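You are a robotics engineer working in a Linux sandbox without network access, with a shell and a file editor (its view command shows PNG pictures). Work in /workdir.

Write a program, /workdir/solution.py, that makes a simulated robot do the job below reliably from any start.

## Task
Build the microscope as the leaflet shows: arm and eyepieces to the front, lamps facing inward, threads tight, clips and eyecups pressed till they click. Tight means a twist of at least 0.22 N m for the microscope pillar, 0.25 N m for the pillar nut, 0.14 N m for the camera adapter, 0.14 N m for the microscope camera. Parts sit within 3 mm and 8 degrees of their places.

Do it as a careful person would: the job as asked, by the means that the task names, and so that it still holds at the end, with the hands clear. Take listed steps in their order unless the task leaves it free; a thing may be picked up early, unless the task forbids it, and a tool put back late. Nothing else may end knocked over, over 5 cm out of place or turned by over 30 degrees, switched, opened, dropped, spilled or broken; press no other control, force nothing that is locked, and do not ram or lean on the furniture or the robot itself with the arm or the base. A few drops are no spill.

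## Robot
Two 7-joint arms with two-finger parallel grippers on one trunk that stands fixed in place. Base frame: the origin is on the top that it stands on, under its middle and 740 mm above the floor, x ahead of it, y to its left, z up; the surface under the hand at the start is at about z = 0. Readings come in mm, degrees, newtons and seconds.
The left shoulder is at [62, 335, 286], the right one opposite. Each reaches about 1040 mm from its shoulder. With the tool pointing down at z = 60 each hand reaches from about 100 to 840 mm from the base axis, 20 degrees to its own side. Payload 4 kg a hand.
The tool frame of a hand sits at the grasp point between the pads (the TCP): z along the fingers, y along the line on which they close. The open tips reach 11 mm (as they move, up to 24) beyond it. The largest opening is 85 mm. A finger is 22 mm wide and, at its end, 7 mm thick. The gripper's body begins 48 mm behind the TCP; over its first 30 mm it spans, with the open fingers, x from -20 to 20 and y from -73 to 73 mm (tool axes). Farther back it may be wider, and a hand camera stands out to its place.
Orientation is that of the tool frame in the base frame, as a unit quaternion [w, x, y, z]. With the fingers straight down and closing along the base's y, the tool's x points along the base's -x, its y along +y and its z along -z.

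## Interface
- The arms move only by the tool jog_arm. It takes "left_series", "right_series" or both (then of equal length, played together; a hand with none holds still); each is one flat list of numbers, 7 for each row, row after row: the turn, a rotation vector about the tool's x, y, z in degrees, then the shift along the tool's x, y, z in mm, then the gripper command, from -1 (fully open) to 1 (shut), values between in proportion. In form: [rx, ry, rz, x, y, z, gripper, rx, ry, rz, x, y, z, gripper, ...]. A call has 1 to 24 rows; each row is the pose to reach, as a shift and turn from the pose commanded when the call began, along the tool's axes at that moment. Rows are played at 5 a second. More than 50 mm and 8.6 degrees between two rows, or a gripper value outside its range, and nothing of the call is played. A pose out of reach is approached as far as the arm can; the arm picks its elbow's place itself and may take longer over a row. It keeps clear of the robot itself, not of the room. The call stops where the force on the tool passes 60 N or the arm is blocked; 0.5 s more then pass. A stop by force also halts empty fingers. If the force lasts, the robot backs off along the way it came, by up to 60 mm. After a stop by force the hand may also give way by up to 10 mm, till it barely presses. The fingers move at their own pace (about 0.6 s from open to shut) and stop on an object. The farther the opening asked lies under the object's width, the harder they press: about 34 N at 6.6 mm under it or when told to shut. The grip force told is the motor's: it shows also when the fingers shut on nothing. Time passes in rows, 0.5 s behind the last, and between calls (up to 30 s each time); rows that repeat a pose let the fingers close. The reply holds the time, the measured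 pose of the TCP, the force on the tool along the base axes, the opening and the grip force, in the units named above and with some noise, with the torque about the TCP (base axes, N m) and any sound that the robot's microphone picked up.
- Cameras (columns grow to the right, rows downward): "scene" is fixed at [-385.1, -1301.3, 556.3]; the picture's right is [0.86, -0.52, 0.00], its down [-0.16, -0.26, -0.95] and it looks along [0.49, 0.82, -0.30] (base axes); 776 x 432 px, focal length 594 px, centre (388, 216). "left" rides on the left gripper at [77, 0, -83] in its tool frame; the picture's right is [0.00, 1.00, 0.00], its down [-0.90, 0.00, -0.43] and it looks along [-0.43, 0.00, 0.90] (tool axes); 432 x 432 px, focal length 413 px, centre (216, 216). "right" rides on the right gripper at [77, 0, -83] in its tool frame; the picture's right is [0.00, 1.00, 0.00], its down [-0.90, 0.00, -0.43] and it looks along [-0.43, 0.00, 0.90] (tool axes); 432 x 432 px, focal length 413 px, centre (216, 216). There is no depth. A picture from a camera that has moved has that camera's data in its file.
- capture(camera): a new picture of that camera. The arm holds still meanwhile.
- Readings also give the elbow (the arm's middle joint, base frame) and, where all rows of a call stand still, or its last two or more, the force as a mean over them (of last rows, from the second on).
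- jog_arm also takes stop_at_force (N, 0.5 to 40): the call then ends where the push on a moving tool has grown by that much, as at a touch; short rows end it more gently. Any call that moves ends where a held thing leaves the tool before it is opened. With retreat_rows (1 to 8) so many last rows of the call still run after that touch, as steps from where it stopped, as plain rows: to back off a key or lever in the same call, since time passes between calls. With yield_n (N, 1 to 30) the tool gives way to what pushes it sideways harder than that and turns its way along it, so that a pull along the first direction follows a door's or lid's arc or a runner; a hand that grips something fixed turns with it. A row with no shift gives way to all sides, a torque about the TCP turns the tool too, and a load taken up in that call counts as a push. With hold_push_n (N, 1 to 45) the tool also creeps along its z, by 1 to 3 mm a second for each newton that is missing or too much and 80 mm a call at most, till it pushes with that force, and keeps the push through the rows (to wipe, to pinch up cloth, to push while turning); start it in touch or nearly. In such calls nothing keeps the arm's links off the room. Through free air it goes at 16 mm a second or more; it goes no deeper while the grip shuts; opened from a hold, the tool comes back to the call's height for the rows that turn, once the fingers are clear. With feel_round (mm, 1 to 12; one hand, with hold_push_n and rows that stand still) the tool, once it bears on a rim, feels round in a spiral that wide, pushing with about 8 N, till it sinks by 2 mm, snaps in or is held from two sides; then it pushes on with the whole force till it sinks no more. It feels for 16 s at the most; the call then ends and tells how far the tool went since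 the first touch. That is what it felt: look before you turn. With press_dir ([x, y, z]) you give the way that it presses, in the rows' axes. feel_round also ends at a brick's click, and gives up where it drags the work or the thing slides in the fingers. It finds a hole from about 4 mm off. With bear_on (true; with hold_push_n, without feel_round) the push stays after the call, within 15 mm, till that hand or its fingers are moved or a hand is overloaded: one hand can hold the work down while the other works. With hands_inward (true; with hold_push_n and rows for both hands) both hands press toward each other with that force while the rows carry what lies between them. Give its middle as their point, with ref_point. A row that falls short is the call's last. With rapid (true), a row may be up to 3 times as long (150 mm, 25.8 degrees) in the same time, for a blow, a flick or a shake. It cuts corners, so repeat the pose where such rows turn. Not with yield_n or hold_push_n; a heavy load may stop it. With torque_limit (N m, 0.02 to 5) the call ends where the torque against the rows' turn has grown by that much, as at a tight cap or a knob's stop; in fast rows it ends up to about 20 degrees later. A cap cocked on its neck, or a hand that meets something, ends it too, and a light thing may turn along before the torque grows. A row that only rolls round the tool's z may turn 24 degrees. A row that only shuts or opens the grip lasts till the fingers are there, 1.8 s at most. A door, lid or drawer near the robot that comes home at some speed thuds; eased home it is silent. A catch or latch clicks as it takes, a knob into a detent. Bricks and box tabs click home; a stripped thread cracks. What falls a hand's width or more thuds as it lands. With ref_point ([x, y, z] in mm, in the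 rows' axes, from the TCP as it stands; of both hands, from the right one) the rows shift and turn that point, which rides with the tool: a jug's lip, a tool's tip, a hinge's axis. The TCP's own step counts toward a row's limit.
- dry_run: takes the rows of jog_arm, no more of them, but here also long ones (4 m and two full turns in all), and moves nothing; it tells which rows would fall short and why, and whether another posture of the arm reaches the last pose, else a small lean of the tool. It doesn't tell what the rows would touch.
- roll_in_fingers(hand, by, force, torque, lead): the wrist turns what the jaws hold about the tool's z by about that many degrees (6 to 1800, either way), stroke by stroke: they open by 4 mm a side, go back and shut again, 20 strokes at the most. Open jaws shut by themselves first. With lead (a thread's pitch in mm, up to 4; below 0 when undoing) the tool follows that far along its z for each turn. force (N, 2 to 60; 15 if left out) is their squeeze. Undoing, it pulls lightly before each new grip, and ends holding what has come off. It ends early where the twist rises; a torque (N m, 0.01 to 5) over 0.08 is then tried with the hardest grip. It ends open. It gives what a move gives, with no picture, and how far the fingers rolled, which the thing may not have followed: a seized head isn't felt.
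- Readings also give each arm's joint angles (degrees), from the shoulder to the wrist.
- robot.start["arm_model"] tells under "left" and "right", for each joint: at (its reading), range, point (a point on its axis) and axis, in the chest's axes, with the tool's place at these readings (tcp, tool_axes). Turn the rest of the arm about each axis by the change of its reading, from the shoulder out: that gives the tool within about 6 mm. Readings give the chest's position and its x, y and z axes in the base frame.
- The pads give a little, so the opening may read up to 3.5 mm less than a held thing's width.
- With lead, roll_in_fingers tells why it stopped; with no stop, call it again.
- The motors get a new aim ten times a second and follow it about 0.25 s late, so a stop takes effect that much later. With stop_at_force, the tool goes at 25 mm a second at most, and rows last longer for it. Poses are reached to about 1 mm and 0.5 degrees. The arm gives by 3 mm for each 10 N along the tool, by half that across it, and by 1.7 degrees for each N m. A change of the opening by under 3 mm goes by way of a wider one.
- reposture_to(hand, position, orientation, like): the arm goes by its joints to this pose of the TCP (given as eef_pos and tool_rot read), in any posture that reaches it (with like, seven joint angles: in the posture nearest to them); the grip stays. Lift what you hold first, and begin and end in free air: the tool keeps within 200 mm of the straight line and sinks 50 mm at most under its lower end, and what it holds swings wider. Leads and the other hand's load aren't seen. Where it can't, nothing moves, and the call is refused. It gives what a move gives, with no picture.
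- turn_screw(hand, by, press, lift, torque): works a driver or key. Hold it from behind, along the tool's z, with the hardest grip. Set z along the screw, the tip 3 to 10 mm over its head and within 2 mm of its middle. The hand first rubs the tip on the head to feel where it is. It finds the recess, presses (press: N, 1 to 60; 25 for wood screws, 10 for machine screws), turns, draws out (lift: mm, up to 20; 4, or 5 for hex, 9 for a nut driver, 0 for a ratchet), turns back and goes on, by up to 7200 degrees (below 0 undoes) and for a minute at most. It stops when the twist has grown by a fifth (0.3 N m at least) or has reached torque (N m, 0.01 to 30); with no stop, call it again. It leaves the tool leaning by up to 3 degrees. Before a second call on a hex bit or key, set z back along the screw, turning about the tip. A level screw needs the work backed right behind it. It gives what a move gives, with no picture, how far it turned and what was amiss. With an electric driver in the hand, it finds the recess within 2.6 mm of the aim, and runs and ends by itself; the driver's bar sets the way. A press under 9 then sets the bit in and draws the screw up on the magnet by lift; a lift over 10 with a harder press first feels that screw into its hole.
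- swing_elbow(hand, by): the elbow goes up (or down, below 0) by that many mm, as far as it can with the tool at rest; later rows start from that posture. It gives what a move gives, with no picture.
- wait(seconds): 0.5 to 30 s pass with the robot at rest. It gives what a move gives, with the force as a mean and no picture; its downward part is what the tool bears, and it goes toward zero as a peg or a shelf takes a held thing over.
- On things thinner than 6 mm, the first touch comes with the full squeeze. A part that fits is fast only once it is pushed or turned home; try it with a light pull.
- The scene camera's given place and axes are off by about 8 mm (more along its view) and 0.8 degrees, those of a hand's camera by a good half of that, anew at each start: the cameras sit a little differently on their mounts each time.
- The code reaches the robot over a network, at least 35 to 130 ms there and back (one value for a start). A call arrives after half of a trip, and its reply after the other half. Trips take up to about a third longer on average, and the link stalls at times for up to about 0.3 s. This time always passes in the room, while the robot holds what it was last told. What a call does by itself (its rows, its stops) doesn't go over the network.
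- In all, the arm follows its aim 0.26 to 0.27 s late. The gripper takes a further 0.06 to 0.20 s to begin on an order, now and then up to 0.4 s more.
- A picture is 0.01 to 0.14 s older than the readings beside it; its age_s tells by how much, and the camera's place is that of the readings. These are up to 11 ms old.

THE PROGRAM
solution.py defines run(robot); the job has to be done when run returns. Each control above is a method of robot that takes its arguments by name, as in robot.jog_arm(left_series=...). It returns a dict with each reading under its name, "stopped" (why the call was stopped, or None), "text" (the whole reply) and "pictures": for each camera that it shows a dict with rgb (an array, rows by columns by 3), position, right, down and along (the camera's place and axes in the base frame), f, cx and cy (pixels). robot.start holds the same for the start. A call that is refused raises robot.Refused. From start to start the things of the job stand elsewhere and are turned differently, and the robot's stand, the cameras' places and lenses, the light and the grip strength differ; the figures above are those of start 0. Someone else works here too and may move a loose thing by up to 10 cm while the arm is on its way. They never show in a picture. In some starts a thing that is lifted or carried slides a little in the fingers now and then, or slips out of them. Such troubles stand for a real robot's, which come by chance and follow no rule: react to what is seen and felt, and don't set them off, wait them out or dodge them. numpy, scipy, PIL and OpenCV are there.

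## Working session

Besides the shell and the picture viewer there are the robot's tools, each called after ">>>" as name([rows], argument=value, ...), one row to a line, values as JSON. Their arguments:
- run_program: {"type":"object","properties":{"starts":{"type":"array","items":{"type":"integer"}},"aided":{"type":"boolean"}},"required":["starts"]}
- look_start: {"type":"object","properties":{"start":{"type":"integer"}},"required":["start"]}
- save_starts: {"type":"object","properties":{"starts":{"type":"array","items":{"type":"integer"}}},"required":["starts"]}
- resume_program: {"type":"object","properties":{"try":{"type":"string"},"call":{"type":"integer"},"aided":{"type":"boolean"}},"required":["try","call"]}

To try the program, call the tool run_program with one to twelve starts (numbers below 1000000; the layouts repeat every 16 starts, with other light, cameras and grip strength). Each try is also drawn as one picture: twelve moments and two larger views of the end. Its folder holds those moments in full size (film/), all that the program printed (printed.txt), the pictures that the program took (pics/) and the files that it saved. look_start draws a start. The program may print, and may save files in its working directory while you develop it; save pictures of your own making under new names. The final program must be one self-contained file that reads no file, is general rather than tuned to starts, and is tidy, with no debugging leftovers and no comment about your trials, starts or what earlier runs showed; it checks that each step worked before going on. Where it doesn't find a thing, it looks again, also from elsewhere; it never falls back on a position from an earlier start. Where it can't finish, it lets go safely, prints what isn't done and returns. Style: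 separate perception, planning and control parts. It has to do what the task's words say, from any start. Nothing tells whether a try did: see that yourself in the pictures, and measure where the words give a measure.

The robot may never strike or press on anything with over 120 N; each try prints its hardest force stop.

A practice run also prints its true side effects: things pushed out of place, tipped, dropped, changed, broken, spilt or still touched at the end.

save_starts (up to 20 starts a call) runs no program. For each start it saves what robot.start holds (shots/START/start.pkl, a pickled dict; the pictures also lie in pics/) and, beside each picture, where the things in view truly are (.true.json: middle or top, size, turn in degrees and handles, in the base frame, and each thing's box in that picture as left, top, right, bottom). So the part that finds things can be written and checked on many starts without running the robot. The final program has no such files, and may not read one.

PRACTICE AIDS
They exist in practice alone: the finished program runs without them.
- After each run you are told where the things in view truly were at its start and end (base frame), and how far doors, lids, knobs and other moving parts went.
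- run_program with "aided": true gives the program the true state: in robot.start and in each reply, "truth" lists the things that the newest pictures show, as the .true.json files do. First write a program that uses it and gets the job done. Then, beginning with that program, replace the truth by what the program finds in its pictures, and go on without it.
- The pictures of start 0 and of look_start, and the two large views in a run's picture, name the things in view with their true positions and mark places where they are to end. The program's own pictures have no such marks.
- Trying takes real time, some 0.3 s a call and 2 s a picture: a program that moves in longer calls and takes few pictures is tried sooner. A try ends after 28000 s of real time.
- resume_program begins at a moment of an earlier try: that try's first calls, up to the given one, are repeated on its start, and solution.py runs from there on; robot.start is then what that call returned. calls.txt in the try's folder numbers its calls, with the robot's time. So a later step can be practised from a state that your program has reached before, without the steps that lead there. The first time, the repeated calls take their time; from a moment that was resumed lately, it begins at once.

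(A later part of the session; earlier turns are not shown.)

>>> run_program(starts=[74,75,76,77,78,79,80,81,82,83])

```text
start 74: the program ran to its end; ended at 3663 s after 2567 calls; force stops 0; side effects: wj eyepiece on the floor; picture: runs/036_start74/film.png
truly, at the start (base frame, mm): microscope base middle [310.0, -415.0, 21.0], turned -93.0 degrees; stage disc middle [234.0, -108.0, 16.0], turned -64.0 degrees; side lamp middle [406.0, -134.0, 13.0], turned 121.0 degrees; side lamp middle [463.0, -101.0, 45.0], turned -63.0 degrees; riser sleeve middle [472.0, -381.0, 52.0], turned -1.0 degrees; focus arm middle [418.0, -251.0, 30.0], turned -90.0 degrees; pillar collar middle [558.0, -289.0, 10.0], turned 50.0 degrees; zoom body middle [482.0, -666.0, 50.0], turned 100.0 degrees; viewing head middle [355.0, -576.0, 40.0], turned -89.0 degrees; relay lens middle [258.0, -628.0, 13.0], turned 166.0 degrees; eyepiece middle [219.0, -553.0, 26.0], turned -72.0 degrees; eyepiece middle [183.0, -693.0, 26.0], turned -61.0 degrees; stage clip middle [265.0, -168.0, 17.0], turned -64.0 degrees; stage clip middle [283.0, -206.0, 17.0], turned -64.0 degrees; microscope pillar middle [469.0, -502.0, 106.0], turned -59.0 degrees; pillar nut middle [566.0, -136.0, 10.0], turned -135.0 degrees
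truly, at the end (base frame, mm): microscope base middle [311.0, -416.0, 21.0], turned -94.0 degrees; stage disc middle [291.0, -415.0, 24.0], turned -82.0 degrees; side lamp middle [287.0, -470.0, 61.0], turned 86.0 degrees; side lamp middle [294.0, -358.0, 61.0], turned -94.0 degrees; riser sleeve middle [386.0, -420.0, 88.0], turned 155.0 degrees; focus arm middle [334.0, -417.0, 170.0], turned -93.0 degrees; pillar collar middle [385.0, -420.0, 210.0], turned -3.0 degrees; zoom body middle [290.0, -414.0, 158.0], turned -132.0 degrees; viewing head middle [275.0, -413.0, 237.0], turned -94.0 degrees; eyepiece middle [242.0, -380.0, 268.0], turned -111.0 degrees; eyepiece middle [-166.0, -647.0, -725.0], turned 94.0 degrees; stage clip middle [320.0, -394.0, 31.0], turned -94.0 degrees; microscope pillar middle [385.0, -420.0, 126.0], turned 34.0 degrees; pillar nut middle [385.0, -420.0, 230.0], turned -168.0 degrees; camera adapter middle [299.0, -414.0, 275.0], turned 64.0 degrees; microscope camera middle [299.0, -414.0, 314.0], turned -19.0 degrees
The arm has slid in the fingers by 4 mm and 2 degrees.
The relay has slid in the fingers by 3 mm and 0 degrees.
Trying to fit the first eyepiece: the right arm was stopped: stopped in row 10 (right hand): the held thing left the tool; the commanded pose is now the measured one.
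Trying to fit the second eyepiece: the right arm was stopped: stopped in row 8 (right hand): the held thing left the tool; the commanded pose is now the measured one.
Trying to fit the second eyepiece: the eyepiece is not to be seen.
Trying to fit the second eyepiece: the eyepiece is not to be seen.
Trying to fit the second eyepiece: the eyepiece is not to be seen.
Trying to fit the second eyepiece: the eyepiece is not to be seen.
Trying to fit the second eyepiece: the eyepiece is not to be seen.
Trying to fit the second eyepiece: the eyepiece is not where it seemed to be.
Trying to fit the second eyepiece: the eyepiece is not to be seen.
Trying to fit the second eyepiece: the eyepiece is not to be seen.
Giving up: dev: too many troubles.
Not done: fit the second eyepiece, fit the first eyecup, make sure that the first eyecup holds, fit the second eyecup, make sure that the second eyecup holds, make sure that the arm points to the front, make sure that the head points to the front.

start 75: the program ran to its end; ended at 2500 s after 1645 calls; force stops 0; side effects: none; picture: runs/036_start75/film.png
truly, at the start (base frame, mm): microscope base middle [338.0, -16.0, 21.0], turned -90.0 degrees; side lamp middle [450.0, 262.0, 45.0], turned -91.0 degrees; side lamp middle [520.0, 261.0, 45.0], turned -91.0 degrees; riser sleeve middle [585.0, 152.0, 52.0], turned -143.0 degrees; focus arm middle [430.0, 144.0, 30.0], turned -89.0 degrees; pillar collar middle [135.0, -83.0, 10.0], turned 34.0 degrees; viewing head middle [382.0, -176.0, 40.0], turned -90.0 degrees; relay lens middle [332.0, -361.0, 13.0], turned -167.0 degrees; eyepiece middle [222.0, -148.0, 26.0], turned -114.0 degrees; eyepiece middle [233.0, -316.0, 26.0], turned -77.0 degrees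; stage clip middle [165.0, 126.0, 17.0], turned -78.0 degrees; microscope pillar middle [485.0, -209.0, 106.0], turned -33.0 degrees; pillar nut middle [369.0, 351.0, 10.0], turned -138.0 degrees; camera adapter middle [453.0, -342.0, 22.0], turned -110.0 degrees; microscope camera middle [175.0, -215.0, 23.0], turned 163.0 degrees; eyecup middle [322.0, -264.0, 9.0], turned -110.0 degrees
truly, at the end (base frame, mm): microscope base middle [338.0, -16.0, 21.0], turned -90.0 degrees; stage disc middle [318.0, -16.0, 24.0], turned -98.0 degrees; side lamp middle [318.0, -72.0, 61.0], turned 90.0 degrees; side lamp middle [318.0, 40.0, 61.0], turned -90.0 degrees; focus arm middle [362.0, -14.0, 170.0], turned -92.0 degrees; pillar collar middle [413.0, -15.0, 210.0], turned 155.0 degrees; zoom body middle [319.0, -14.0, 158.0], turned 38.0 degrees; viewing head middle [303.0, -14.0, 237.0], turned -89.0 degrees; eyepiece middle [269.0, -46.0, 268.0], turned -144.0 degrees; eyepiece middle [268.0, 16.0, 268.0], turned -89.0 degrees; stage clip middle [346.0, -38.0, 31.0], turned -90.0 degrees; microscope pillar middle [413.0, -16.0, 126.0], turned 110.0 degrees; pillar nut middle [413.0, -16.0, 230.0], turned -166.0 degrees; camera adapter middle [328.0, -14.0, 275.0], turned -38.0 degrees; microscope camera middle [328.0, -14.0, 314.0], turned 94.0 degrees; eyecup middle [248.0, -47.0, 287.0], turned -134.0 degrees
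Trying to fit the stage disc: the left arm was stopped: stopped in row 11 (left hand): the held thing left the tool; the commanded pose is now the measured one.
Trying to fit the stage disc: the disc has slipped out of the fingers.
The lamp has slid in the fingers by 13 mm and 0 degrees.
The relay has slid in the fingers by 2 mm and 1 degrees.
The microscope is built.

start 76: the program ran to its end; ended at 3145 s after 1976 calls; force stops 0; side effects: none; picture: runs/036_start76/film.png
truly, at the start (base frame, mm): microscope base middle [319.0, -21.0, 21.0], turned -90.0 degrees; stage disc middle [205.0, 230.0, 16.0], turned -79.0 degrees; side lamp middle [401.0, 261.0, 45.0], turned -88.0 degrees; side lamp middle [413.0, 300.0, 13.0], turned -134.0 degrees; riser sleeve middle [468.0, -116.0, 52.0], turned -150.0 degrees; focus arm middle [386.0, 140.0, 30.0], turned -95.0 degrees; pillar collar middle [325.0, 265.0, 10.0], turned 157.0 degrees; zoom body middle [98.0, -162.0, 50.0], turned -105.0 degrees; viewing head middle [381.0, -175.0, 40.0], turned -89.0 degrees; eyepiece middle [204.0, -206.0, 26.0], turned -59.0 degrees; eyepiece middle [261.0, -274.0, 26.0], turned -177.0 degrees; stage clip middle [219.0, 164.0, 17.0], turned -79.0 degrees; microscope pillar middle [463.0, 40.0, 106.0], turned -87.0 degrees; pillar nut middle [618.0, 271.0, 10.0], turned 129.0 degrees; camera adapter middle [471.0, -224.0, 22.0], turned 49.0 degrees; microscope camera middle [370.0, -352.0, 23.0], turned -88.0 degrees
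truly, at the end (base frame, mm): microscope base middle [319.0, -21.0, 21.0], turned -90.0 degrees; stage disc middle [299.0, -21.0, 24.0], turned -109.0 degrees; side lamp middle [299.0, 35.0, 61.0], turned -90.0 degrees; side lamp middle [299.0, -77.0, 61.0], turned 90.0 degrees; riser sleeve middle [394.0, -21.0, 88.0], turned 55.0 degrees; focus arm middle [343.0, -20.0, 170.0], turned -91.0 degrees; pillar collar middle [394.0, -21.0, 210.0], turned 124.0 degrees; zoom body middle [299.0, -19.0, 158.0], turned -90.0 degrees; viewing head middle [283.0, -19.0, 237.0], turned -90.0 degrees; eyepiece middle [247.0, 12.0, 268.0], turned -101.0 degrees; eyepiece middle [248.0, -50.0, 268.0], turned 115.0 degrees; stage clip middle [327.0, 1.0, 31.0], turned -90.0 degrees; stage clip middle [327.0, -43.0, 31.0], turned -89.0 degrees; microscope pillar middle [394.0, -21.0, 126.0], turned -172.0 degrees; pillar nut middle [394.0, -21.0, 230.0], turned 81.0 degrees; camera adapter middle [307.0, -18.0, 275.0], turned 113.0 degrees
Trying to fit the second lamp: a part has been moved.
Trying to fit the second lamp: a part has been moved.
Trying to fit the second lamp: a part has been moved.
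Trying to fit the second lamp: a part has been moved.
The lamp has slid in the fingers by 8 mm and 25 degrees.
Trying to fit the second lamp: the lamp sits badly in the fingers.
Trying to fit the second eyepiece: the left arm was stopped: stopped in row 1 (left hand): the held thing left the tool; the commanded pose is now the measured one.
The microscope is built.

start 77: the program ran to its end; ended at 761 s after 413 calls; force stops 0; side effects: none; picture: runs/036_start77/film.png
truly, at the start (base frame, mm): microscope base middle [166.0, -570.0, 21.0], turned 107.0 degrees; stage disc middle [170.0, -207.0, 16.0], turned -52.0 degrees; side lamp middle [375.0, -220.0, 45.0], turned -79.0 degrees; side lamp middle [417.0, -204.0, 13.0], turned -12.0 degrees; riser sleeve middle [589.0, -372.0, 52.0], turned -141.0 degrees; focus arm middle [445.0, -375.0, 30.0], turned -95.0 degrees; pillar collar middle [567.0, -161.0, 10.0], turned -51.0 degrees; zoom body middle [317.0, -858.0, 50.0], turned 159.0 degrees; viewing head middle [440.0, -678.0, 40.0], turned -155.0 degrees; relay lens middle [237.0, -721.0, 13.0], turned -22.0 degrees; eyepiece middle [337.0, -723.0, 26.0], turned -121.0 degrees; eyepiece middle [197.0, -785.0, 26.0], turned -95.0 degrees; stage clip middle [214.0, -259.0, 17.0], turned -52.0 degrees; stage clip middle [268.0, -318.0, 5.0], turned 50.0 degrees; microscope pillar middle [405.0, -531.0, 106.0], turned -26.0 degrees; pillar nut middle [586.0, -281.0, 10.0], turned -165.0 degrees
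truly, at the end (base frame, mm): microscope base middle [166.0, -570.0, 21.0], turned 107.0 degrees; stage disc middle [185.0, -564.0, 24.0], turned -80.0 degrees; side lamp middle [375.0, -220.0, 45.0], turned -79.0 degrees; side lamp middle [417.0, -204.0, 13.0], turned -12.0 degrees; riser sleeve middle [589.0, -372.0, 52.0], turned -141.0 degrees; focus arm middle [445.0, -375.0, 30.0], turned -95.0 degrees; pillar collar middle [567.0, -161.0, 10.0], turned -51.0 degrees; zoom body middle [317.0, -858.0, 50.0], turned 159.0 degrees; viewing head middle [440.0, -678.0, 40.0], turned -155.0 degrees; relay lens middle [237.0, -721.0, 13.0], turned -22.0 degrees; eyepiece middle [337.0, -723.0, 26.0], turned -121.0 degrees; eyepiece middle [197.0, -785.0, 26.0], turned -95.0 degrees; stage clip middle [164.0, -594.0, 31.0], turned 107.0 degrees; stage clip middle [268.0, -318.0, 5.0], turned 50.0 degrees; microscope pillar middle [405.0, -531.0, 106.0], turned -26.0 degrees; pillar nut middle [586.0, -281.0, 10.0], turned -165.0 degrees
Trying to fit the second clip: no hand can bring the clip to its place.
Trying to fit the second clip: no hand can bring the clip to its place.
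Trying to fit the second clip: no hand can bring the clip to its place.
Trying to fit the second clip: no hand can bring the clip to its place.
Trying to fit the second clip: no hand can bring the clip to its place.
Trying to fit the second clip: no hand can bring the clip to its place.
Trying to fit the second clip: no hand can bring the clip to its place.
Trying to fit the second clip: no hand can bring the clip to its place.
Trying to fit the second clip: no hand can bring the clip to its place.
Trying to fit the second clip: no hand can bring the clip to its place.
Giving up: dev: too many troubles.
Not done: fit the second clip, straighten the second clip, make sure that the second clip holds, fit the first lamp, fit the second lamp, fit the pillar, make sure that the pillar is tight, fit the riser sleeve, fit the focus arm, fit the collar, fit the pillar nut, turn the arm to the front, fit the zoom body, fit the viewing head, straighten the head by the viewing head, fit the relay lens, fit the camera adapter, straighten the head by the camera adapter, fit the camera, turn the head to the front, fit the first eyepiece, fit the second eyepiece, fit the first eyecup, make sure that the first eyecup holds, fit the second eyecup, make sure that the second eyecup holds, make sure that the arm points to the front, make sure that the head points to the front.

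start 78: the program ran to its end; ended at 1955 s after 1387 calls; force stops 0; side effects: none; picture: runs/036_start78/film.png
truly, at the start (base frame, mm): microscope base middle [288.0, -316.0, 21.0], turned -90.0 degrees; stage disc middle [108.0, 6.0, 16.0], turned -96.0 degrees; side lamp middle [389.0, -1.0, 45.0], turned -99.0 degrees; riser sleeve middle [433.0, -398.0, 52.0], turned 86.0 degrees; focus arm middle [364.0, -157.0, 30.0], turned -90.0 degrees; zoom body middle [127.0, -425.0, 50.0], turned 111.0 degrees; viewing head middle [379.0, -497.0, 40.0], turned -178.0 degrees; relay lens middle [258.0, -626.0, 13.0], turned 13.0 degrees; eyepiece middle [168.0, -511.0, 26.0], turned -102.0 degrees; eyepiece middle [261.0, -520.0, 26.0], turned -60.0 degrees; stage clip middle [98.0, -104.0, 17.0], turned -96.0 degrees; microscope pillar middle [511.0, -165.0, 106.0], turned 34.0 degrees; camera adapter middle [-7.0, -477.0, 22.0], turned 14.0 degrees; microscope camera middle [419.0, -600.0, 23.0], turned -86.0 degrees; eyecup middle [275.0, -576.0, 9.0], turned -87.0 degrees; eyecup middle [269.0, -452.0, 9.0], turned -121.0 degrees
truly, at the end (base frame, mm): microscope base middle [288.0, -316.0, 21.0], turned -90.0 degrees; stage disc middle [268.0, -315.0, 24.0], turned -126.0 degrees; side lamp middle [389.0, -1.0, 45.0], turned -99.0 degrees; riser sleeve middle [433.0, -398.0, 52.0], turned 86.0 degrees; focus arm middle [364.0, -157.0, 30.0], turned -90.0 degrees; zoom body middle [127.0, -425.0, 50.0], turned 111.0 degrees; viewing head middle [379.0, -497.0, 40.0], turned -178.0 degrees; relay lens middle [258.0, -626.0, 13.0], turned 13.0 degrees; eyepiece middle [168.0, -511.0, 26.0], turned -102.0 degrees; eyepiece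 middle [261.0, -520.0, 26.0], turned -60.0 degrees; stage clip middle [292.0, -315.0, 34.0], turned -13.0 degrees; stage clip middle [296.0, -294.0, 31.0], turned -90.0 degrees; microscope pillar middle [511.0, -165.0, 106.0], turned 34.0 degrees; pillar nut middle [109.0, -248.0, 10.0], turned -88.0 degrees; camera adapter middle [-7.0, -477.0, 22.0], turned 14.0 degrees; microscope camera middle [419.0, -600.0, 23.0], turned -86.0 degrees
Trying to fit the second clip: the clip has slipped out of the fingers.
Trying to fit the second clip: the clip is not to be seen.
Trying to fit the second clip: the clip is not to be seen.
Trying to fit the second clip: the clip is not to be seen.
Trying to fit the second clip: the clip is not to be seen.
Trying to fit the second clip: the clip is not to be seen.
Trying to fit the second clip: the clip is not to be seen.
Trying to fit the second clip: the clip is not to be seen.
Trying to fit the second clip: the clip is not to be seen.
Trying to fit the second clip: the clip is not to be seen.
Giving up: dev: too many troubles.
Not done: fit the second clip, straighten the second clip, make sure that the second clip holds, fit the first lamp, fit the second lamp, fit the pillar, make sure that the pillar is tight, fit the riser sleeve, fit the focus arm, fit the collar, fit the pillar nut, turn the arm to the front, fit the zoom body, fit the viewing head, straighten the head by the viewing head, fit the relay lens, fit the camera adapter, straighten the head by the camera adapter, fit the camera, turn the head to the front, fit the first eyepiece, fit the second eyepiece, fit the first eyecup, make sure that the first eyecup holds, fit the second eyecup, make sure that the second eyecup holds, make sure that the arm points to the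 front, make sure that the head points to the front.

start 79: the program ran to its end; ended at 4086 s after 2588 calls; force stops 0; side effects: none; picture: runs/036_start79/film.png
truly, at the start (base frame, mm): microscope base middle [350.0, -15.0, 21.0], turned -92.0 degrees; stage disc middle [257.0, 237.0, 16.0], turned -88.0 degrees; side lamp middle [359.0, 301.0, 45.0], turned -81.0 degrees; side lamp middle [428.0, 312.0, 45.0], turned -81.0 degrees; riser sleeve middle [520.0, 150.0, 52.0], turned -75.0 degrees; focus arm middle [397.0, 150.0, 30.0], turned -91.0 degrees; pillar collar middle [567.0, 277.0, 10.0], turned 166.0 degrees; viewing head middle [337.0, -183.0, 40.0], turned -107.0 degrees; relay lens middle [274.0, -292.0, 13.0], turned -70.0 degrees; eyepiece middle [239.0, -153.0, 26.0], turned -67.0 degrees; eyepiece middle [204.0, -305.0, 26.0], turned -166.0 degrees; stage clip middle [262.0, 169.0, 17.0], turned -88.0 degrees; stage clip middle [264.0, 127.0, 17.0], turned -88.0 degrees; microscope pillar middle [177.0, -67.0, 106.0], turned -115.0 degrees; camera adapter middle [371.0, -348.0, 22.0], turned 163.0 degrees; microscope camera middle [254.0, -392.0, 23.0], turned 96.0 degrees
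truly, at the end (base frame, mm): microscope base middle [351.0, -15.0, 21.0], turned -92.0 degrees; stage disc middle [331.0, -14.0, 24.0], turned -104.0 degrees; side lamp middle [329.0, -70.0, 61.0], turned 88.0 degrees; side lamp middle [333.0, 42.0, 61.0], turned -92.0 degrees; riser sleeve middle [426.0, -17.0, 88.0], turned 73.0 degrees; focus arm middle [374.0, -16.0, 170.0], turned -92.0 degrees; pillar collar middle [425.0, -17.0, 210.0], turned 162.0 degrees; zoom body middle [331.0, -14.0, 158.0], turned -53.0 degrees; viewing head middle [315.0, -13.0, 237.0], turned -94.0 degrees; eyepiece middle [278.0, -41.0, 268.0], turned -100.0 degrees; stage clip middle [358.0, -36.0, 31.0], turned -94.0 degrees; stage clip middle [360.0, 7.0, 31.0], turned -93.0 degrees; microscope pillar middle [426.0, -17.0, 126.0], turned -80.0 degrees; pillar nut middle [425.0, -17.0, 230.0], turned -150.0 degrees; camera adapter middle [340.0, -15.0, 275.0], turned -175.0 degrees; microscope camera middle [340.0, -15.0, 314.0], turned 179.0 degrees
The head has slid in the fingers by 4 mm and 1 degrees.
The relay has slid in the fingers by 1 mm and 1 degrees.
Trying to fit the second eyecup: the eyecup is not where it seemed to be.
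Trying to fit the second eyecup: the eyecup is not to be seen.
Trying to fit the second eyecup: the eyecup is not where it seemed to be.
Trying to fit the second eyecup: the eyecup is not to be seen.
Trying to fit the second eyecup: the eyecup is not where it seemed to be.
Trying to fit the second eyecup: the eyecup is not to be seen.
Trying to fit the second eyecup: the eyecup is not where it seemed to be.
Trying to fit the second eyecup: the eyecup is not to be seen.
Trying to fit the second eyecup: the eyecup is not where it seemed to be.
Trying to fit the second eyecup: the eyecup is not to be seen.
Giving up: dev: too many troubles.
Not done: fit the second eyecup, make sure that the second eyecup holds, make sure that the arm points to the front, make sure that the head points to the front.

start 80: the program ran to its end; ended at 2463 s after 1641 calls; force stops 0; side effects: none; picture: runs/036_start80/film.png
truly, at the start (base frame, mm): microscope base middle [381.0, -108.0, 21.0], turned -87.0 degrees; stage disc middle [217.0, 220.0, 16.0], turned -123.0 degrees; side lamp middle [359.0, 208.0, 45.0], turned -82.0 degrees; side lamp middle [425.0, 214.0, 13.0], turned 79.0 degrees; riser sleeve middle [636.0, 32.0, 52.0], turned 0.0 degrees; focus arm middle [397.0, 51.0, 30.0], turned -90.0 degrees; pillar collar middle [207.0, -20.0, 10.0], turned 107.0 degrees; zoom body middle [63.0, -160.0, 50.0], turned 108.0 degrees; viewing head middle [382.0, -269.0, 40.0], turned -90.0 degrees; relay lens middle [169.0, -416.0, 13.0], turned 135.0 degrees; eyepiece middle [275.0, -283.0, 26.0], turned -118.0 degrees; stage clip middle [182.0, 162.0, 17.0], turned -123.0 degrees; stage clip middle [159.0, 127.0, 17.0], turned -123.0 degrees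; microscope pillar middle [471.0, -252.0, 106.0], turned -134.0 degrees; pillar nut middle [658.0, 114.0, 10.0], turned 150.0 degrees; camera adapter middle [495.0, -368.0, 22.0], turned 89.0 degrees
truly, at the end (base frame, mm): microscope base middle [381.0, -108.0, 21.0], turned -87.0 degrees; stage disc middle [362.0, -108.0, 24.0], turned -151.0 degrees; side lamp middle [359.0, -52.0, 61.0], turned -87.0 degrees; side lamp middle [364.0, -165.0, 61.0], turned 93.0 degrees; riser sleeve middle [456.0, -104.0, 88.0], turned -18.0 degrees; focus arm middle [405.0, -106.0, 170.0], turned -88.0 degrees; pillar collar middle [456.0, -104.0, 210.0], turned 119.0 degrees; zoom body middle [362.0, -108.0, 158.0], turned 93.0 degrees; viewing head middle [346.0, -108.0, 237.0], turned -88.0 degrees; eyepiece middle [310.0, -78.0, 268.0], turned -148.0 degrees; eyepiece middle [312.0, -141.0, 268.0], turned -101.0 degrees; stage clip middle [388.0, -85.0, 31.0], turned -88.0 degrees; stage clip middle [390.0, -129.0, 31.0], turned -88.0 degrees; microscope pillar middle [456.0, -104.0, 126.0], turned 157.0 degrees; pillar nut middle [456.0, -104.0, 230.0], turned 166.0 degrees; camera adapter middle [371.0, -108.0, 275.0], turned -17.0 degrees
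Trying to fit the second eyecup: a part has been moved.
The microscope is built.

start 81: the program ran to its end; ended at 2186 s after 1496 calls; force stops 0; side effects: none; picture: runs/036_start81/film.png
truly, at the start (base frame, mm): microscope base middle [288.0, -266.0, 21.0], turned -90.0 degrees; stage disc middle [124.0, 14.0, 16.0], turned -106.0 degrees; side lamp middle [363.0, 8.0, 45.0], turned -90.0 degrees; side lamp middle [433.0, 8.0, 45.0], turned -90.0 degrees; riser sleeve middle [446.0, -258.0, 52.0], turned 17.0 degrees; focus arm middle [391.0, -113.0, 30.0], turned -90.0 degrees; viewing head middle [338.0, -441.0, 40.0], turned 94.0 degrees; relay lens middle [228.0, -439.0, 13.0], turned 138.0 degrees; eyepiece middle [116.0, -439.0, 26.0], turned -63.0 degrees; eyepiece middle [209.0, -490.0, 26.0], turned -127.0 degrees; stage clip middle [107.0, -52.0, 17.0], turned -106.0 degrees; stage clip middle [95.0, -93.0, 17.0], turned -106.0 degrees; microscope pillar middle [518.0, -4.0, 106.0], turned 166.0 degrees; pillar nut middle [520.0, 63.0, 10.0], turned 172.0 degrees; camera adapter middle [266.0, -597.0, 22.0], turned -114.0 degrees; microscope camera middle [434.0, -508.0, 23.0], turned 15.0 degrees
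truly, at the end (base frame, mm): microscope base middle [288.0, -266.0, 21.0], turned -90.0 degrees; stage disc middle [268.0, -266.0, 24.0], turned -92.0 degrees; side lamp middle [269.0, -322.0, 61.0], turned 90.0 degrees; side lamp middle [269.0, -210.0, 61.0], turned -90.0 degrees; riser sleeve middle [363.0, -266.0, 88.0], turned 11.0 degrees; focus arm middle [312.0, -266.0, 170.0], turned -90.0 degrees; pillar collar middle [363.0, -266.0, 210.0], turned -133.0 degrees; zoom body middle [269.0, -266.0, 158.0], turned -125.0 degrees; viewing head middle [253.0, -266.0, 237.0], turned -90.0 degrees; eyepiece middle [218.0, -297.0, 268.0], turned 63.0 degrees; eyepiece middle [218.0, -235.0, 268.0], turned -28.0 degrees; stage clip middle [296.0, -244.0, 31.0], turned -90.0 degrees; stage clip middle [296.0, -288.0, 31.0], turned -91.0 degrees; microscope pillar middle [363.0, -266.0, 126.0], turned 169.0 degrees; pillar nut middle [363.0, -266.0, 230.0], turned 137.0 degrees; camera adapter middle [278.0, -266.0, 275.0], turned -14.0 degrees
The nut has slid in the fingers by 2 mm and 7 degrees.
The microscope is built.

start 82: the program ran to its end; ended at 2226 s after 1534 calls; force stops 0; side effects: none; picture: runs/036_start82/film.png
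truly, at the start (base frame, mm): microscope base middle [341.0, -9.0, 21.0], turned -89.0 degrees; stage disc middle [265.0, 267.0, 16.0], turned -95.0 degrees; side lamp middle [435.0, 263.0, 45.0], turned -92.0 degrees; side lamp middle [505.0, 261.0, 45.0], turned -92.0 degrees; riser sleeve middle [484.0, -243.0, 52.0], turned 107.0 degrees; focus arm middle [397.0, 151.0, 30.0], turned -90.0 degrees; pillar collar middle [340.0, 253.0, 10.0], turned -94.0 degrees; zoom body middle [148.0, 75.0, 50.0], turned -118.0 degrees; viewing head middle [342.0, -187.0, 40.0], turned 97.0 degrees; eyepiece middle [145.0, -172.0, 26.0], turned -83.0 degrees; eyepiece middle [245.0, -193.0, 26.0], turned -76.0 degrees; stage clip middle [261.0, 199.0, 17.0], turned -95.0 degrees; stage clip middle [257.0, 157.0, 17.0], turned -95.0 degrees; microscope pillar middle [631.0, 204.0, 106.0], turned -118.0 degrees; pillar nut middle [174.0, 237.0, 10.0], turned -15.0 degrees; camera adapter middle [326.0, -341.0, 22.0], turned -179.0 degrees
truly, at the end (base frame, mm): microscope base middle [341.0, -9.0, 21.0], turned -89.0 degrees; stage disc middle [320.0, -10.0, 24.0], turned -109.0 degrees; side lamp middle [322.0, -66.0, 61.0], turned 91.0 degrees; side lamp middle [320.0, 47.0, 61.0], turned -89.0 degrees; riser sleeve middle [415.0, -7.0, 88.0], turned 106.0 degrees; focus arm middle [364.0, -7.0, 170.0], turned -91.0 degrees; pillar collar middle [416.0, -8.0, 210.0], turned -126.0 degrees; zoom body middle [321.0, -6.0, 158.0], turned -155.0 degrees; viewing head middle [306.0, -6.0, 237.0], turned -90.0 degrees; eyepiece middle [270.0, 25.0, 268.0], turned -120.0 degrees; eyepiece middle [271.0, -37.0, 268.0], turned -105.0 degrees; stage clip middle [348.0, 13.0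, 31.0], turned -90.0 degrees; stage clip middle [349.0, -31.0, 31.0], turned -90.0 degrees; microscope pillar middle [416.0, -8.0, 126.0], turned -20.0 degrees; pillar nut middle [415.0, -8.0, 230.0], turned -88.0 degrees; camera adapter middle [330.0, -6.0, 275.0], turned -168.0 degrees
The head has slid in the fingers by 2 mm and 4 degrees.
Trying to fit the camera adapter: the fingers missed the adapter.
The microscope is built.

start 83: the program ran to its end; ended at 4029 s after 2683 calls; force stops 0; side effects: none; picture: runs/036_start83/film.png
truly, at the start (base frame, mm): microscope base middle [338.0, -516.0, 21.0], turned -90.0 degrees; stage disc middle [206.0, -179.0, 16.0], turned -98.0 degrees; side lamp middle [333.0, -199.0, 45.0], turned -91.0 degrees; side lamp middle [403.0, -200.0, 45.0], turned -91.0 degrees; riser sleeve middle [490.0, -551.0, 52.0], turned -101.0 degrees; focus arm middle [408.0, -355.0, 30.0], turned -89.0 degrees; pillar collar middle [517.0, -145.0, 10.0], turned -68.0 degrees; zoom body middle [109.0, -516.0, 50.0], turned 64.0 degrees; viewing head middle [96.0, -764.0, 40.0], turned -37.0 degrees; relay lens middle [202.0, -518.0, 13.0], turned 69.0 degrees; eyepiece middle [189.0, -593.0, 26.0], turned -74.0 degrees; eyepiece middle [195.0, -735.0, 26.0], turned -103.0 degrees; stage clip middle [199.0, -247.0, 17.0], turned -98.0 degrees; stage clip middle [193.0, -289.0, 17.0], turned -98.0 degrees; microscope pillar middle [579.0, -401.0, 106.0], turned 158.0 degrees; pillar nut middle [205.0, -383.0, 10.0], turned 96.0 degrees
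truly, at the end (base frame, mm): microscope base middle [338.0, -516.0, 21.0], turned -90.0 degrees; stage disc middle [318.0, -517.0, 24.0], turned 172.0 degrees; side lamp middle [318.0, -460.0, 61.0], turned -90.0 degrees; side lamp middle [318.0, -572.0, 61.0], turned 90.0 degrees; riser sleeve middle [413.0, -516.0, 88.0], turned -107.0 degrees; focus arm middle [362.0, -516.0, 170.0], turned -90.0 degrees; pillar collar middle [413.0, -516.0, 210.0], turned -76.0 degrees; zoom body middle [318.0, -517.0, 158.0], turned 134.0 degrees; viewing head middle [302.0, -518.0, 237.0], turned -89.0 degrees; eyepiece middle [268.0, -549.0, 268.0], turned -124.0 degrees; eyepiece middle [266.0, -487.0, 268.0], turned -31.0 degrees; stage clip middle [346.0, -494.0, 31.0], turned -90.0 degrees; stage clip middle [346.0, -538.0, 31.0], turned -90.0 degrees; microscope pillar middle [413.0, -516.0, 126.0], turned 90.0 degrees; pillar nut middle [413.0, -516.0, 230.0], turned 64.0 degrees; camera adapter middle [327.0, -517.0, 275.0], turned -160.0 degrees
Trying to fit the relay lens: the relay is not where it seemed to be.
Trying to fit the first eyecup: the eyecup is not where it seemed to be.
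Trying to fit the first eyecup: the eyecup is not where it seemed to be.
Trying to fit the first eyecup: the eyecup is not where it seemed to be.
Trying to fit the first eyecup: the eyecup is not where it seemed to be.
Trying to fit the first eyecup: the eyecup is not where it seemed to be.
Trying to fit the first eyecup: the eyecup is not where it seemed to be.
Trying to fit the first eyecup: the eyecup is not where it seemed to be.
Trying to fit the first eyecup: the eyecup is not where it seemed to be.
Trying to fit the first eyecup: the eyecup is not where it seemed to be.
Giving up: dev: too many troubles.
Not done: fit the first eyecup, make sure that the first eyecup holds, fit the second eyecup, make sure that the second eyecup holds, make sure that the arm points to the front, make sure that the head points to the front.
```

```bash
cd /workdir; for s in 79 83; do echo == $s; grep "parts;\|PRINT\|=====.*eyecup\|seen eyecup\|plan eyecup" runs/036_start$s/log.txt | cut -c1-700; done; cat dev.py
```

```text
== 79
 119    148 parts; missing [] racks 2 cpu 121 head 352,-187,0 L0 q0.77 | clip 282,127,6 L0 q0.85 | clip 280,169,6 L0 q0.84 | zoom 94,-163,0 L0 q0.68 | disc 257,236,12 L0 q0.69 | camera 253,-392,0 L0 q0.67 | adapter 370,-348,0 L0 q0.66 | nut 125,212,0 L0 q0.68 | arm 447,148,0 L0 q0.59 | eyepiece 204,-305,0 L0 q0.65 | eyepiece 239,-152,0 L0 q0.61 | pillar 177,-67,0 L0 q0.54 | lamp 425,329,3 L3 q0.57 | lamp 355,318,3 L3 q0.57 | sleeve 520,150,0 L0 q0.52 | collar 567,277,0 L0 q0.57 | eyecup 416,-280,0 L0 q0.57 | relay 273,-292,0 L0 q0.54 | eyecup 328,-276,0 L0 q0.43
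 926   1425 PRINT The head has slid in the fingers by 4 mm and 1 degrees.
 980   1500 PRINT The relay has slid in the fingers by 1 mm and 1 degrees.
1148   1774 parts; missing [] racks 2 cpu 254 camera 239,-229,0 L0 q0.58
1335   2088 ===== fit the first eyecup real 2172 cpu 273
1341   2099 plan eyecup right grip 0 tilt 0 az 60 len 14.50 cost 1.51
1347   2113 seen eyecup [-0.94 -0.23  0.   -0.   -0.    0.  ] 0.45 k1347_113
1393   2173 ===== make sure that the first eyecup holds real 2254 cpu 285
1393   2173 ===== fit the second eyecup real 2254 cpu 285
1412   2206 parts; missing ['eyecup'] racks 2 cpu 301 
1412   2206 PRINT Trying to fit the second eyecup: the eyecup is not where it seemed to be.
1428   2242 parts; missing ['eyecup'] racks 2 cpu 318 
1540   2403 parts; missing ['eyecup'] racks 2 cpu 377 
1540   2403 PRINT Trying to fit the second eyecup: the eyecup is not to be seen.
1651   2567 parts; missing [] racks 2 cpu 423 eyecup 327,-277,0 L0 q0.47
1669   2622 parts; missing ['eyecup'] racks 2 cpu 434 
1669   2622 PRINT Trying to fit the second eyecup: the eyecup is not where it seemed to be.
1684   2652 parts; missing ['eyecup'] racks 2 cpu 446 
1801   2817 parts; missing ['eyecup'] racks 2 cpu 518 
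1801   2817 PRINT Trying to fit the second eyecup: the eyecup is not to be seen.
1918   2993 parts; missing [] racks 2 cpu 592 eyecup 328,-276,0 L0 q0.44
1935   3047 parts; missing ['eyecup'] racks 2 cpu 601 
1935   3047 PRINT Trying to fit the second eyecup: the eyecup is not where it seemed to be.
1951   3078 parts; missing ['eyecup'] racks 2 cpu 620 
2064   3242 parts; missing ['eyecup'] racks 2 cpu 679 
2064   3242 PRINT Trying to fit the second eyecup: the eyecup is not to be seen.
2178   3410 parts; missing [] racks 2 cpu 744 eyecup 327,-277,0 L0 q0.46
2196   3466 parts; missing ['eyecup'] racks 2 cpu 757 
2196   3466 PRINT Trying to fit the second eyecup: the eyecup is not where it seemed to be.
2213   3502 parts; missing ['eyecup'] racks 2 cpu 772 
2328   3666 parts; missing ['eyecup'] racks 2 cpu 844 
2328   3666 PRINT Trying to fit the second eyecup: the eyecup is not to be seen.
2442   3837 parts; missing [] racks 2 cpu 905 eyecup 328,-276,0 L0 q0.44
2459   3893 parts; missing ['eyecup'] racks 2 cpu 916 
2459   3893 PRINT Trying to fit the second eyecup: the eyecup is not where it seemed to be.
2474   3925 parts; missing ['eyecup'] racks 2 cpu 931 
2588   4086 parts; missing ['eyecup'] racks 2 cpu 992 
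2588   4086 PRINT Trying to fit the second eyecup: the eyecup is not to be seen.
2588   4086 PRINT Giving up: dev: too many troubles.
2588   4086 PRINT Not done: fit the second eyecup, make sure that the second eyecup holds, make sure that the arm points to the front, make sure that the head points to the front.
== 83
 122    143 parts; missing [] racks 2 cpu 135 clip 210,-291,6 L0 q0.82 | disc 206,-180,12 L0 q0.81 | clip 216,-250,6 L0 q0.82 | head 104,-751,0 L0 q0.68 | zoom 108,-516,0 L0 q0.63 | pillar 578,-402,0 L0 q0.58 | sleeve 490,-552,0 L0 q0.62 | arm 458,-354,0 L0 q0.59 | nut 204,-383,0 L0 q0.62 | eyepiece 194,-735,0 L0 q0.59 | lamp 402,-184,3 L3 q0.57 | lamp 332,-182,4 L3 q0.54 | adapter 394,-688,0 L0 q0.55 | eyepiece 188,-593,0 L0 q0.55 | camera 308,-669,0 L0 q0.51 | collar 516,-145,0 L0 q0.52 | relay 305,435,12 L94 q0.49 | eyecup 434,-801,0 L0 q0.45 | eyecup 321,-786,0 L0 q0.44
1054   1550 parts; missing ['relay'] racks 2 cpu 253 
1054   1550 PRINT Trying to fit the relay lens: the relay is not where it seemed to be.
1067   1570 parts; missing ['relay'] racks 2 cpu 262 eyepiece 194,-735,0 L0 q0.59 | adapter 394,-688,0 L0 q0.55 | eyepiece 188,-593,0 L0 q0.55 | camera 308,-669,0 L0 q0.51 | eyecup 434,-801,0 L0 q0.45 | eyecup 321,-786,0 L0 q0.44
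1174   1699 parts; missing [] racks 2 cpu 303 eyepiece 194,-735,0 L0 q0.59 | adapter 394,-688,0 L0 q0.55 | eyepiece 188,-593,0 L0 q0.55 | camera 308,-669,0 L0 q0.51 | eyecup 434,-801,0 L0 q0.45 | eyecup 321,-786,0 L0 q0.44 | relay 201,-518,0 L0 q0.56
1551   2302 ===== fit the first eyecup real 2752 cpu 336
1565   2317 parts; missing ['eyecup'] racks 2 cpu 349 eyecup 321,-786,0 L0 q0.44
1565   2317 PRINT Trying to fit the first eyecup: the eyecup is not where it seemed to be.
1578   2339 parts; missing ['eyecup'] racks 2 cpu 364 eyecup 321,-786,0 L0 q0.44
1691   2485 parts; missing ['eyecup'] racks 2 cpu 424 eyecup 321,-786,0 L0 q0.44
1706   2531 parts; missing ['eyecup'] racks 2 cpu 438 
1706   2531 PRINT Trying to fit the first eyecup: the eyecup is not where it seemed to be.
1718   2558 parts; missing ['eyecup'] racks 2 cpu 454 eyecup 434,-801,0 L0 q0.44
1834   2709 parts; missing ['eyecup'] racks 2 cpu 520 eyecup 434,-801,0 L0 q0.44
1847   2754 parts; missing ['eyecup'] racks 2 cpu 530 
1847   2754 PRINT Trying to fit the first eyecup: the eyecup is not where it seemed to be.
1860   2778 parts; missing ['eyecup'] racks 2 cpu 545 eyecup 321,-786,0 L0 q0.43
1969   2916 parts; missing ['eyecup'] racks 2 cpu 600 eyecup 321,-786,0 L0 q0.43
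1983   2961 parts; missing ['eyecup'] racks 2 cpu 607 
1983   2961 PRINT Trying to fit the first eyecup: the eyecup is not where it seemed to be.
1996   2984 parts; missing ['eyecup'] racks 2 cpu 624 eyecup 434,-801,0 L0 q0.43
2109   3130 parts; missing ['eyecup'] racks 2 cpu 696 eyecup 434,-801,0 L0 q0.43
2123   3175 parts; missing ['eyecup'] racks 2 cpu 707 
2123   3175 PRINT Trying to fit the first eyecup: the eyecup is not where it seemed to be.
2136   3197 parts; missing ['eyecup'] racks 2 cpu 722 eyecup 321,-786,0 L0 q0.43
2244   3340 parts; missing ['eyecup'] racks 2 cpu 785 eyecup 321,-786,0 L0 q0.43
2259   3387 parts; missing ['eyecup'] racks 2 cpu 795 
2259   3387 PRINT Trying to fit the first eyecup: the eyecup is not where it seemed to be.
2273   3412 parts; missing ['eyecup'] racks 2 cpu 807 eyecup 434,-801,0 L0 q0.44
2390   3564 parts; missing ['eyecup'] racks 2 cpu 869 eyecup 434,-801,0 L0 q0.44
2404   3610 parts; missing ['eyecup'] racks 2 cpu 878 
2404   3610 PRINT Trying to fit the first eyecup: the eyecup is not where it seemed to be.
2416   3632 parts; missing ['eyecup'] racks 2 cpu 892 eyecup 321,-786,0 L0 q0.43
2530   3776 parts; missing ['eyecup'] racks 2 cpu 952 eyecup 321,-786,0 L0 q0.43
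2544   3822 parts; missing ['eyecup'] racks 2 cpu 964 
2544   3822 PRINT Trying to fit the first eyecup: the eyecup is not where it seemed to be.
2557   3848 parts; missing ['eyecup'] racks 2 cpu 975 eyecup 434,-801,0 L0 q0.43
2670   3984 parts; missing ['eyecup'] racks 2 cpu 1024 eyecup 434,-801,0 L0 q0.43
2683   4029 parts; missing ['eyecup'] racks 2 cpu 1031 
2683   4029 PRINT Trying to fit the first eyecup: the eyecup is not where it seemed to be.
2683   4029 PRINT Giving up: dev: too many troubles.
2683   4029 PRINT Not done: fit the first eyecup, make sure that the first eyecup holds, fit the second eyecup, make sure that the second eyecup holds, make sure that the arm points to the front, make sure that the head points to the front.
exec(open('/workdir/lib.py').read())
import json,os
RUNS=sorted([os.path.basename(p) for p in glob.glob('/workdir/runs/02[78]_start*')],key=lambda r:int(r.split('start')[1])%16)
def load_survey(run):
    d=pickle.load(open(f'/workdir/runs/{run}/survey.pkl','rb')); out=[]
    for q in d['views']:
        T=q['told']; v=View(dict(rgb=q['rgb'],position=T[:3,3],right=T[:3,0],down=T[:3,1],along=T[:3,2],f=q["f"],cx=216,cy=216),q["side"])
        v.own_parts=[Body(Mesh([block(*b,DARK) for b in finger_boxes(q['width'])]),q['hand'])]; v.side=q['side']; v.d=q; out.append(v)
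    return out,d['start']
NAMES={'microscope base':'base','stage disc':'disc','stage clip':'clip','side lamp':'lamp','microscope pillar':'pillar','riser sleeve':'sleeve','focus arm':'arm','pillar collar':'collar','pillar nut':'nut','zoom body':'zoom','viewing head':'head','relay lens':'relay','camera adapter':'adapter','microscope camera':'camera','eyepiece':'eyepiece','eyecup':'eyecup'}
def truth(n):
    out=[]
    for f in glob.glob(f'/workdir/shots/{n%16}/pics/*.true.json'):
        T=json.load(open(f)); T=T['things'] if isinstance(T,dict) else T
        for t in T:
            e=(NAMES.get(t['name'],t['name']),tuple(t['centre']))
            if e not in out: out.append(e)
    return out
def calibrated(n):
    r=RUNS[n]; V,s=load_survey(r); f=f'/workdir/tmp/cal_{r}.pkl'
    if not os.path.exists(f): calibrate(V,{'left':np.eye(4),'right':np.eye(4)}); pickle.dump([v.pose for v in V],open(f,'wb'))
    for v,p in zip(V,pickle.load(open(f,'rb'))): v.pose=p
    return V,s
def fixtures(s): return [Body(PEDESTAL,shift(*Linkage(s,k).shoulder[:2])) for k in('left','right')]+[Body(MAST,np.eye(4))]
def ortho(v,c,r=70,z=0,size=260):
    g=np.linspace(r,-r,size); X,Y=np.meshgrid(g,g,indexing='ij')
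    px=v.project(np.stack([X+c[0],Y+c[1],0*X+z],-1))[0].astype(np.float32)
    return (255*(cv2.remap(v.rgb[...,::-1].copy(),px[...,0],px[...,1],cv2.INTER_CUBIC)/255)**.8).astype(np.uint8)
def unpack(q):
    T=q['told']; v=View(dict(rgb=cv2.imdecode(q['jpg'],1),position=T[:3,3],right=T[:3,0],down=T[:3,1],along=T[:3,2],f=q['f'],cx=216,cy=216),q['side']); v.pose=q['pose']
    v.own_parts=[Body(MESHES[k] if k else Mesh([block(*b,DARK) for b in finger_boxes(w)]),p) for k,p,w in q['own']]
    return v
def kept(run,name):
    d=pickle.load(open(glob.glob(f'/workdir/runs/{run}/keep/{name}*.pkl')[0],'rb'))
    return Body(MESHES[d['kind']],d['pose']),[unpack(q) for q in d['views']],{n:Part(MESHES[k],p,k) for n,k,p in d['built']}
def scene(run,name):
    d=pickle.load(open(f'/workdir/runs/{run}/keep/{name}.pkl','rb'))
    return [unpack(q) for q in d['views']],[Part(MESHES[k],p,k,q) for k,p,q in d['parts']],[Body(LAMP_RACK if a else DISC_RACK,p) for a,p in d['racks']]
```

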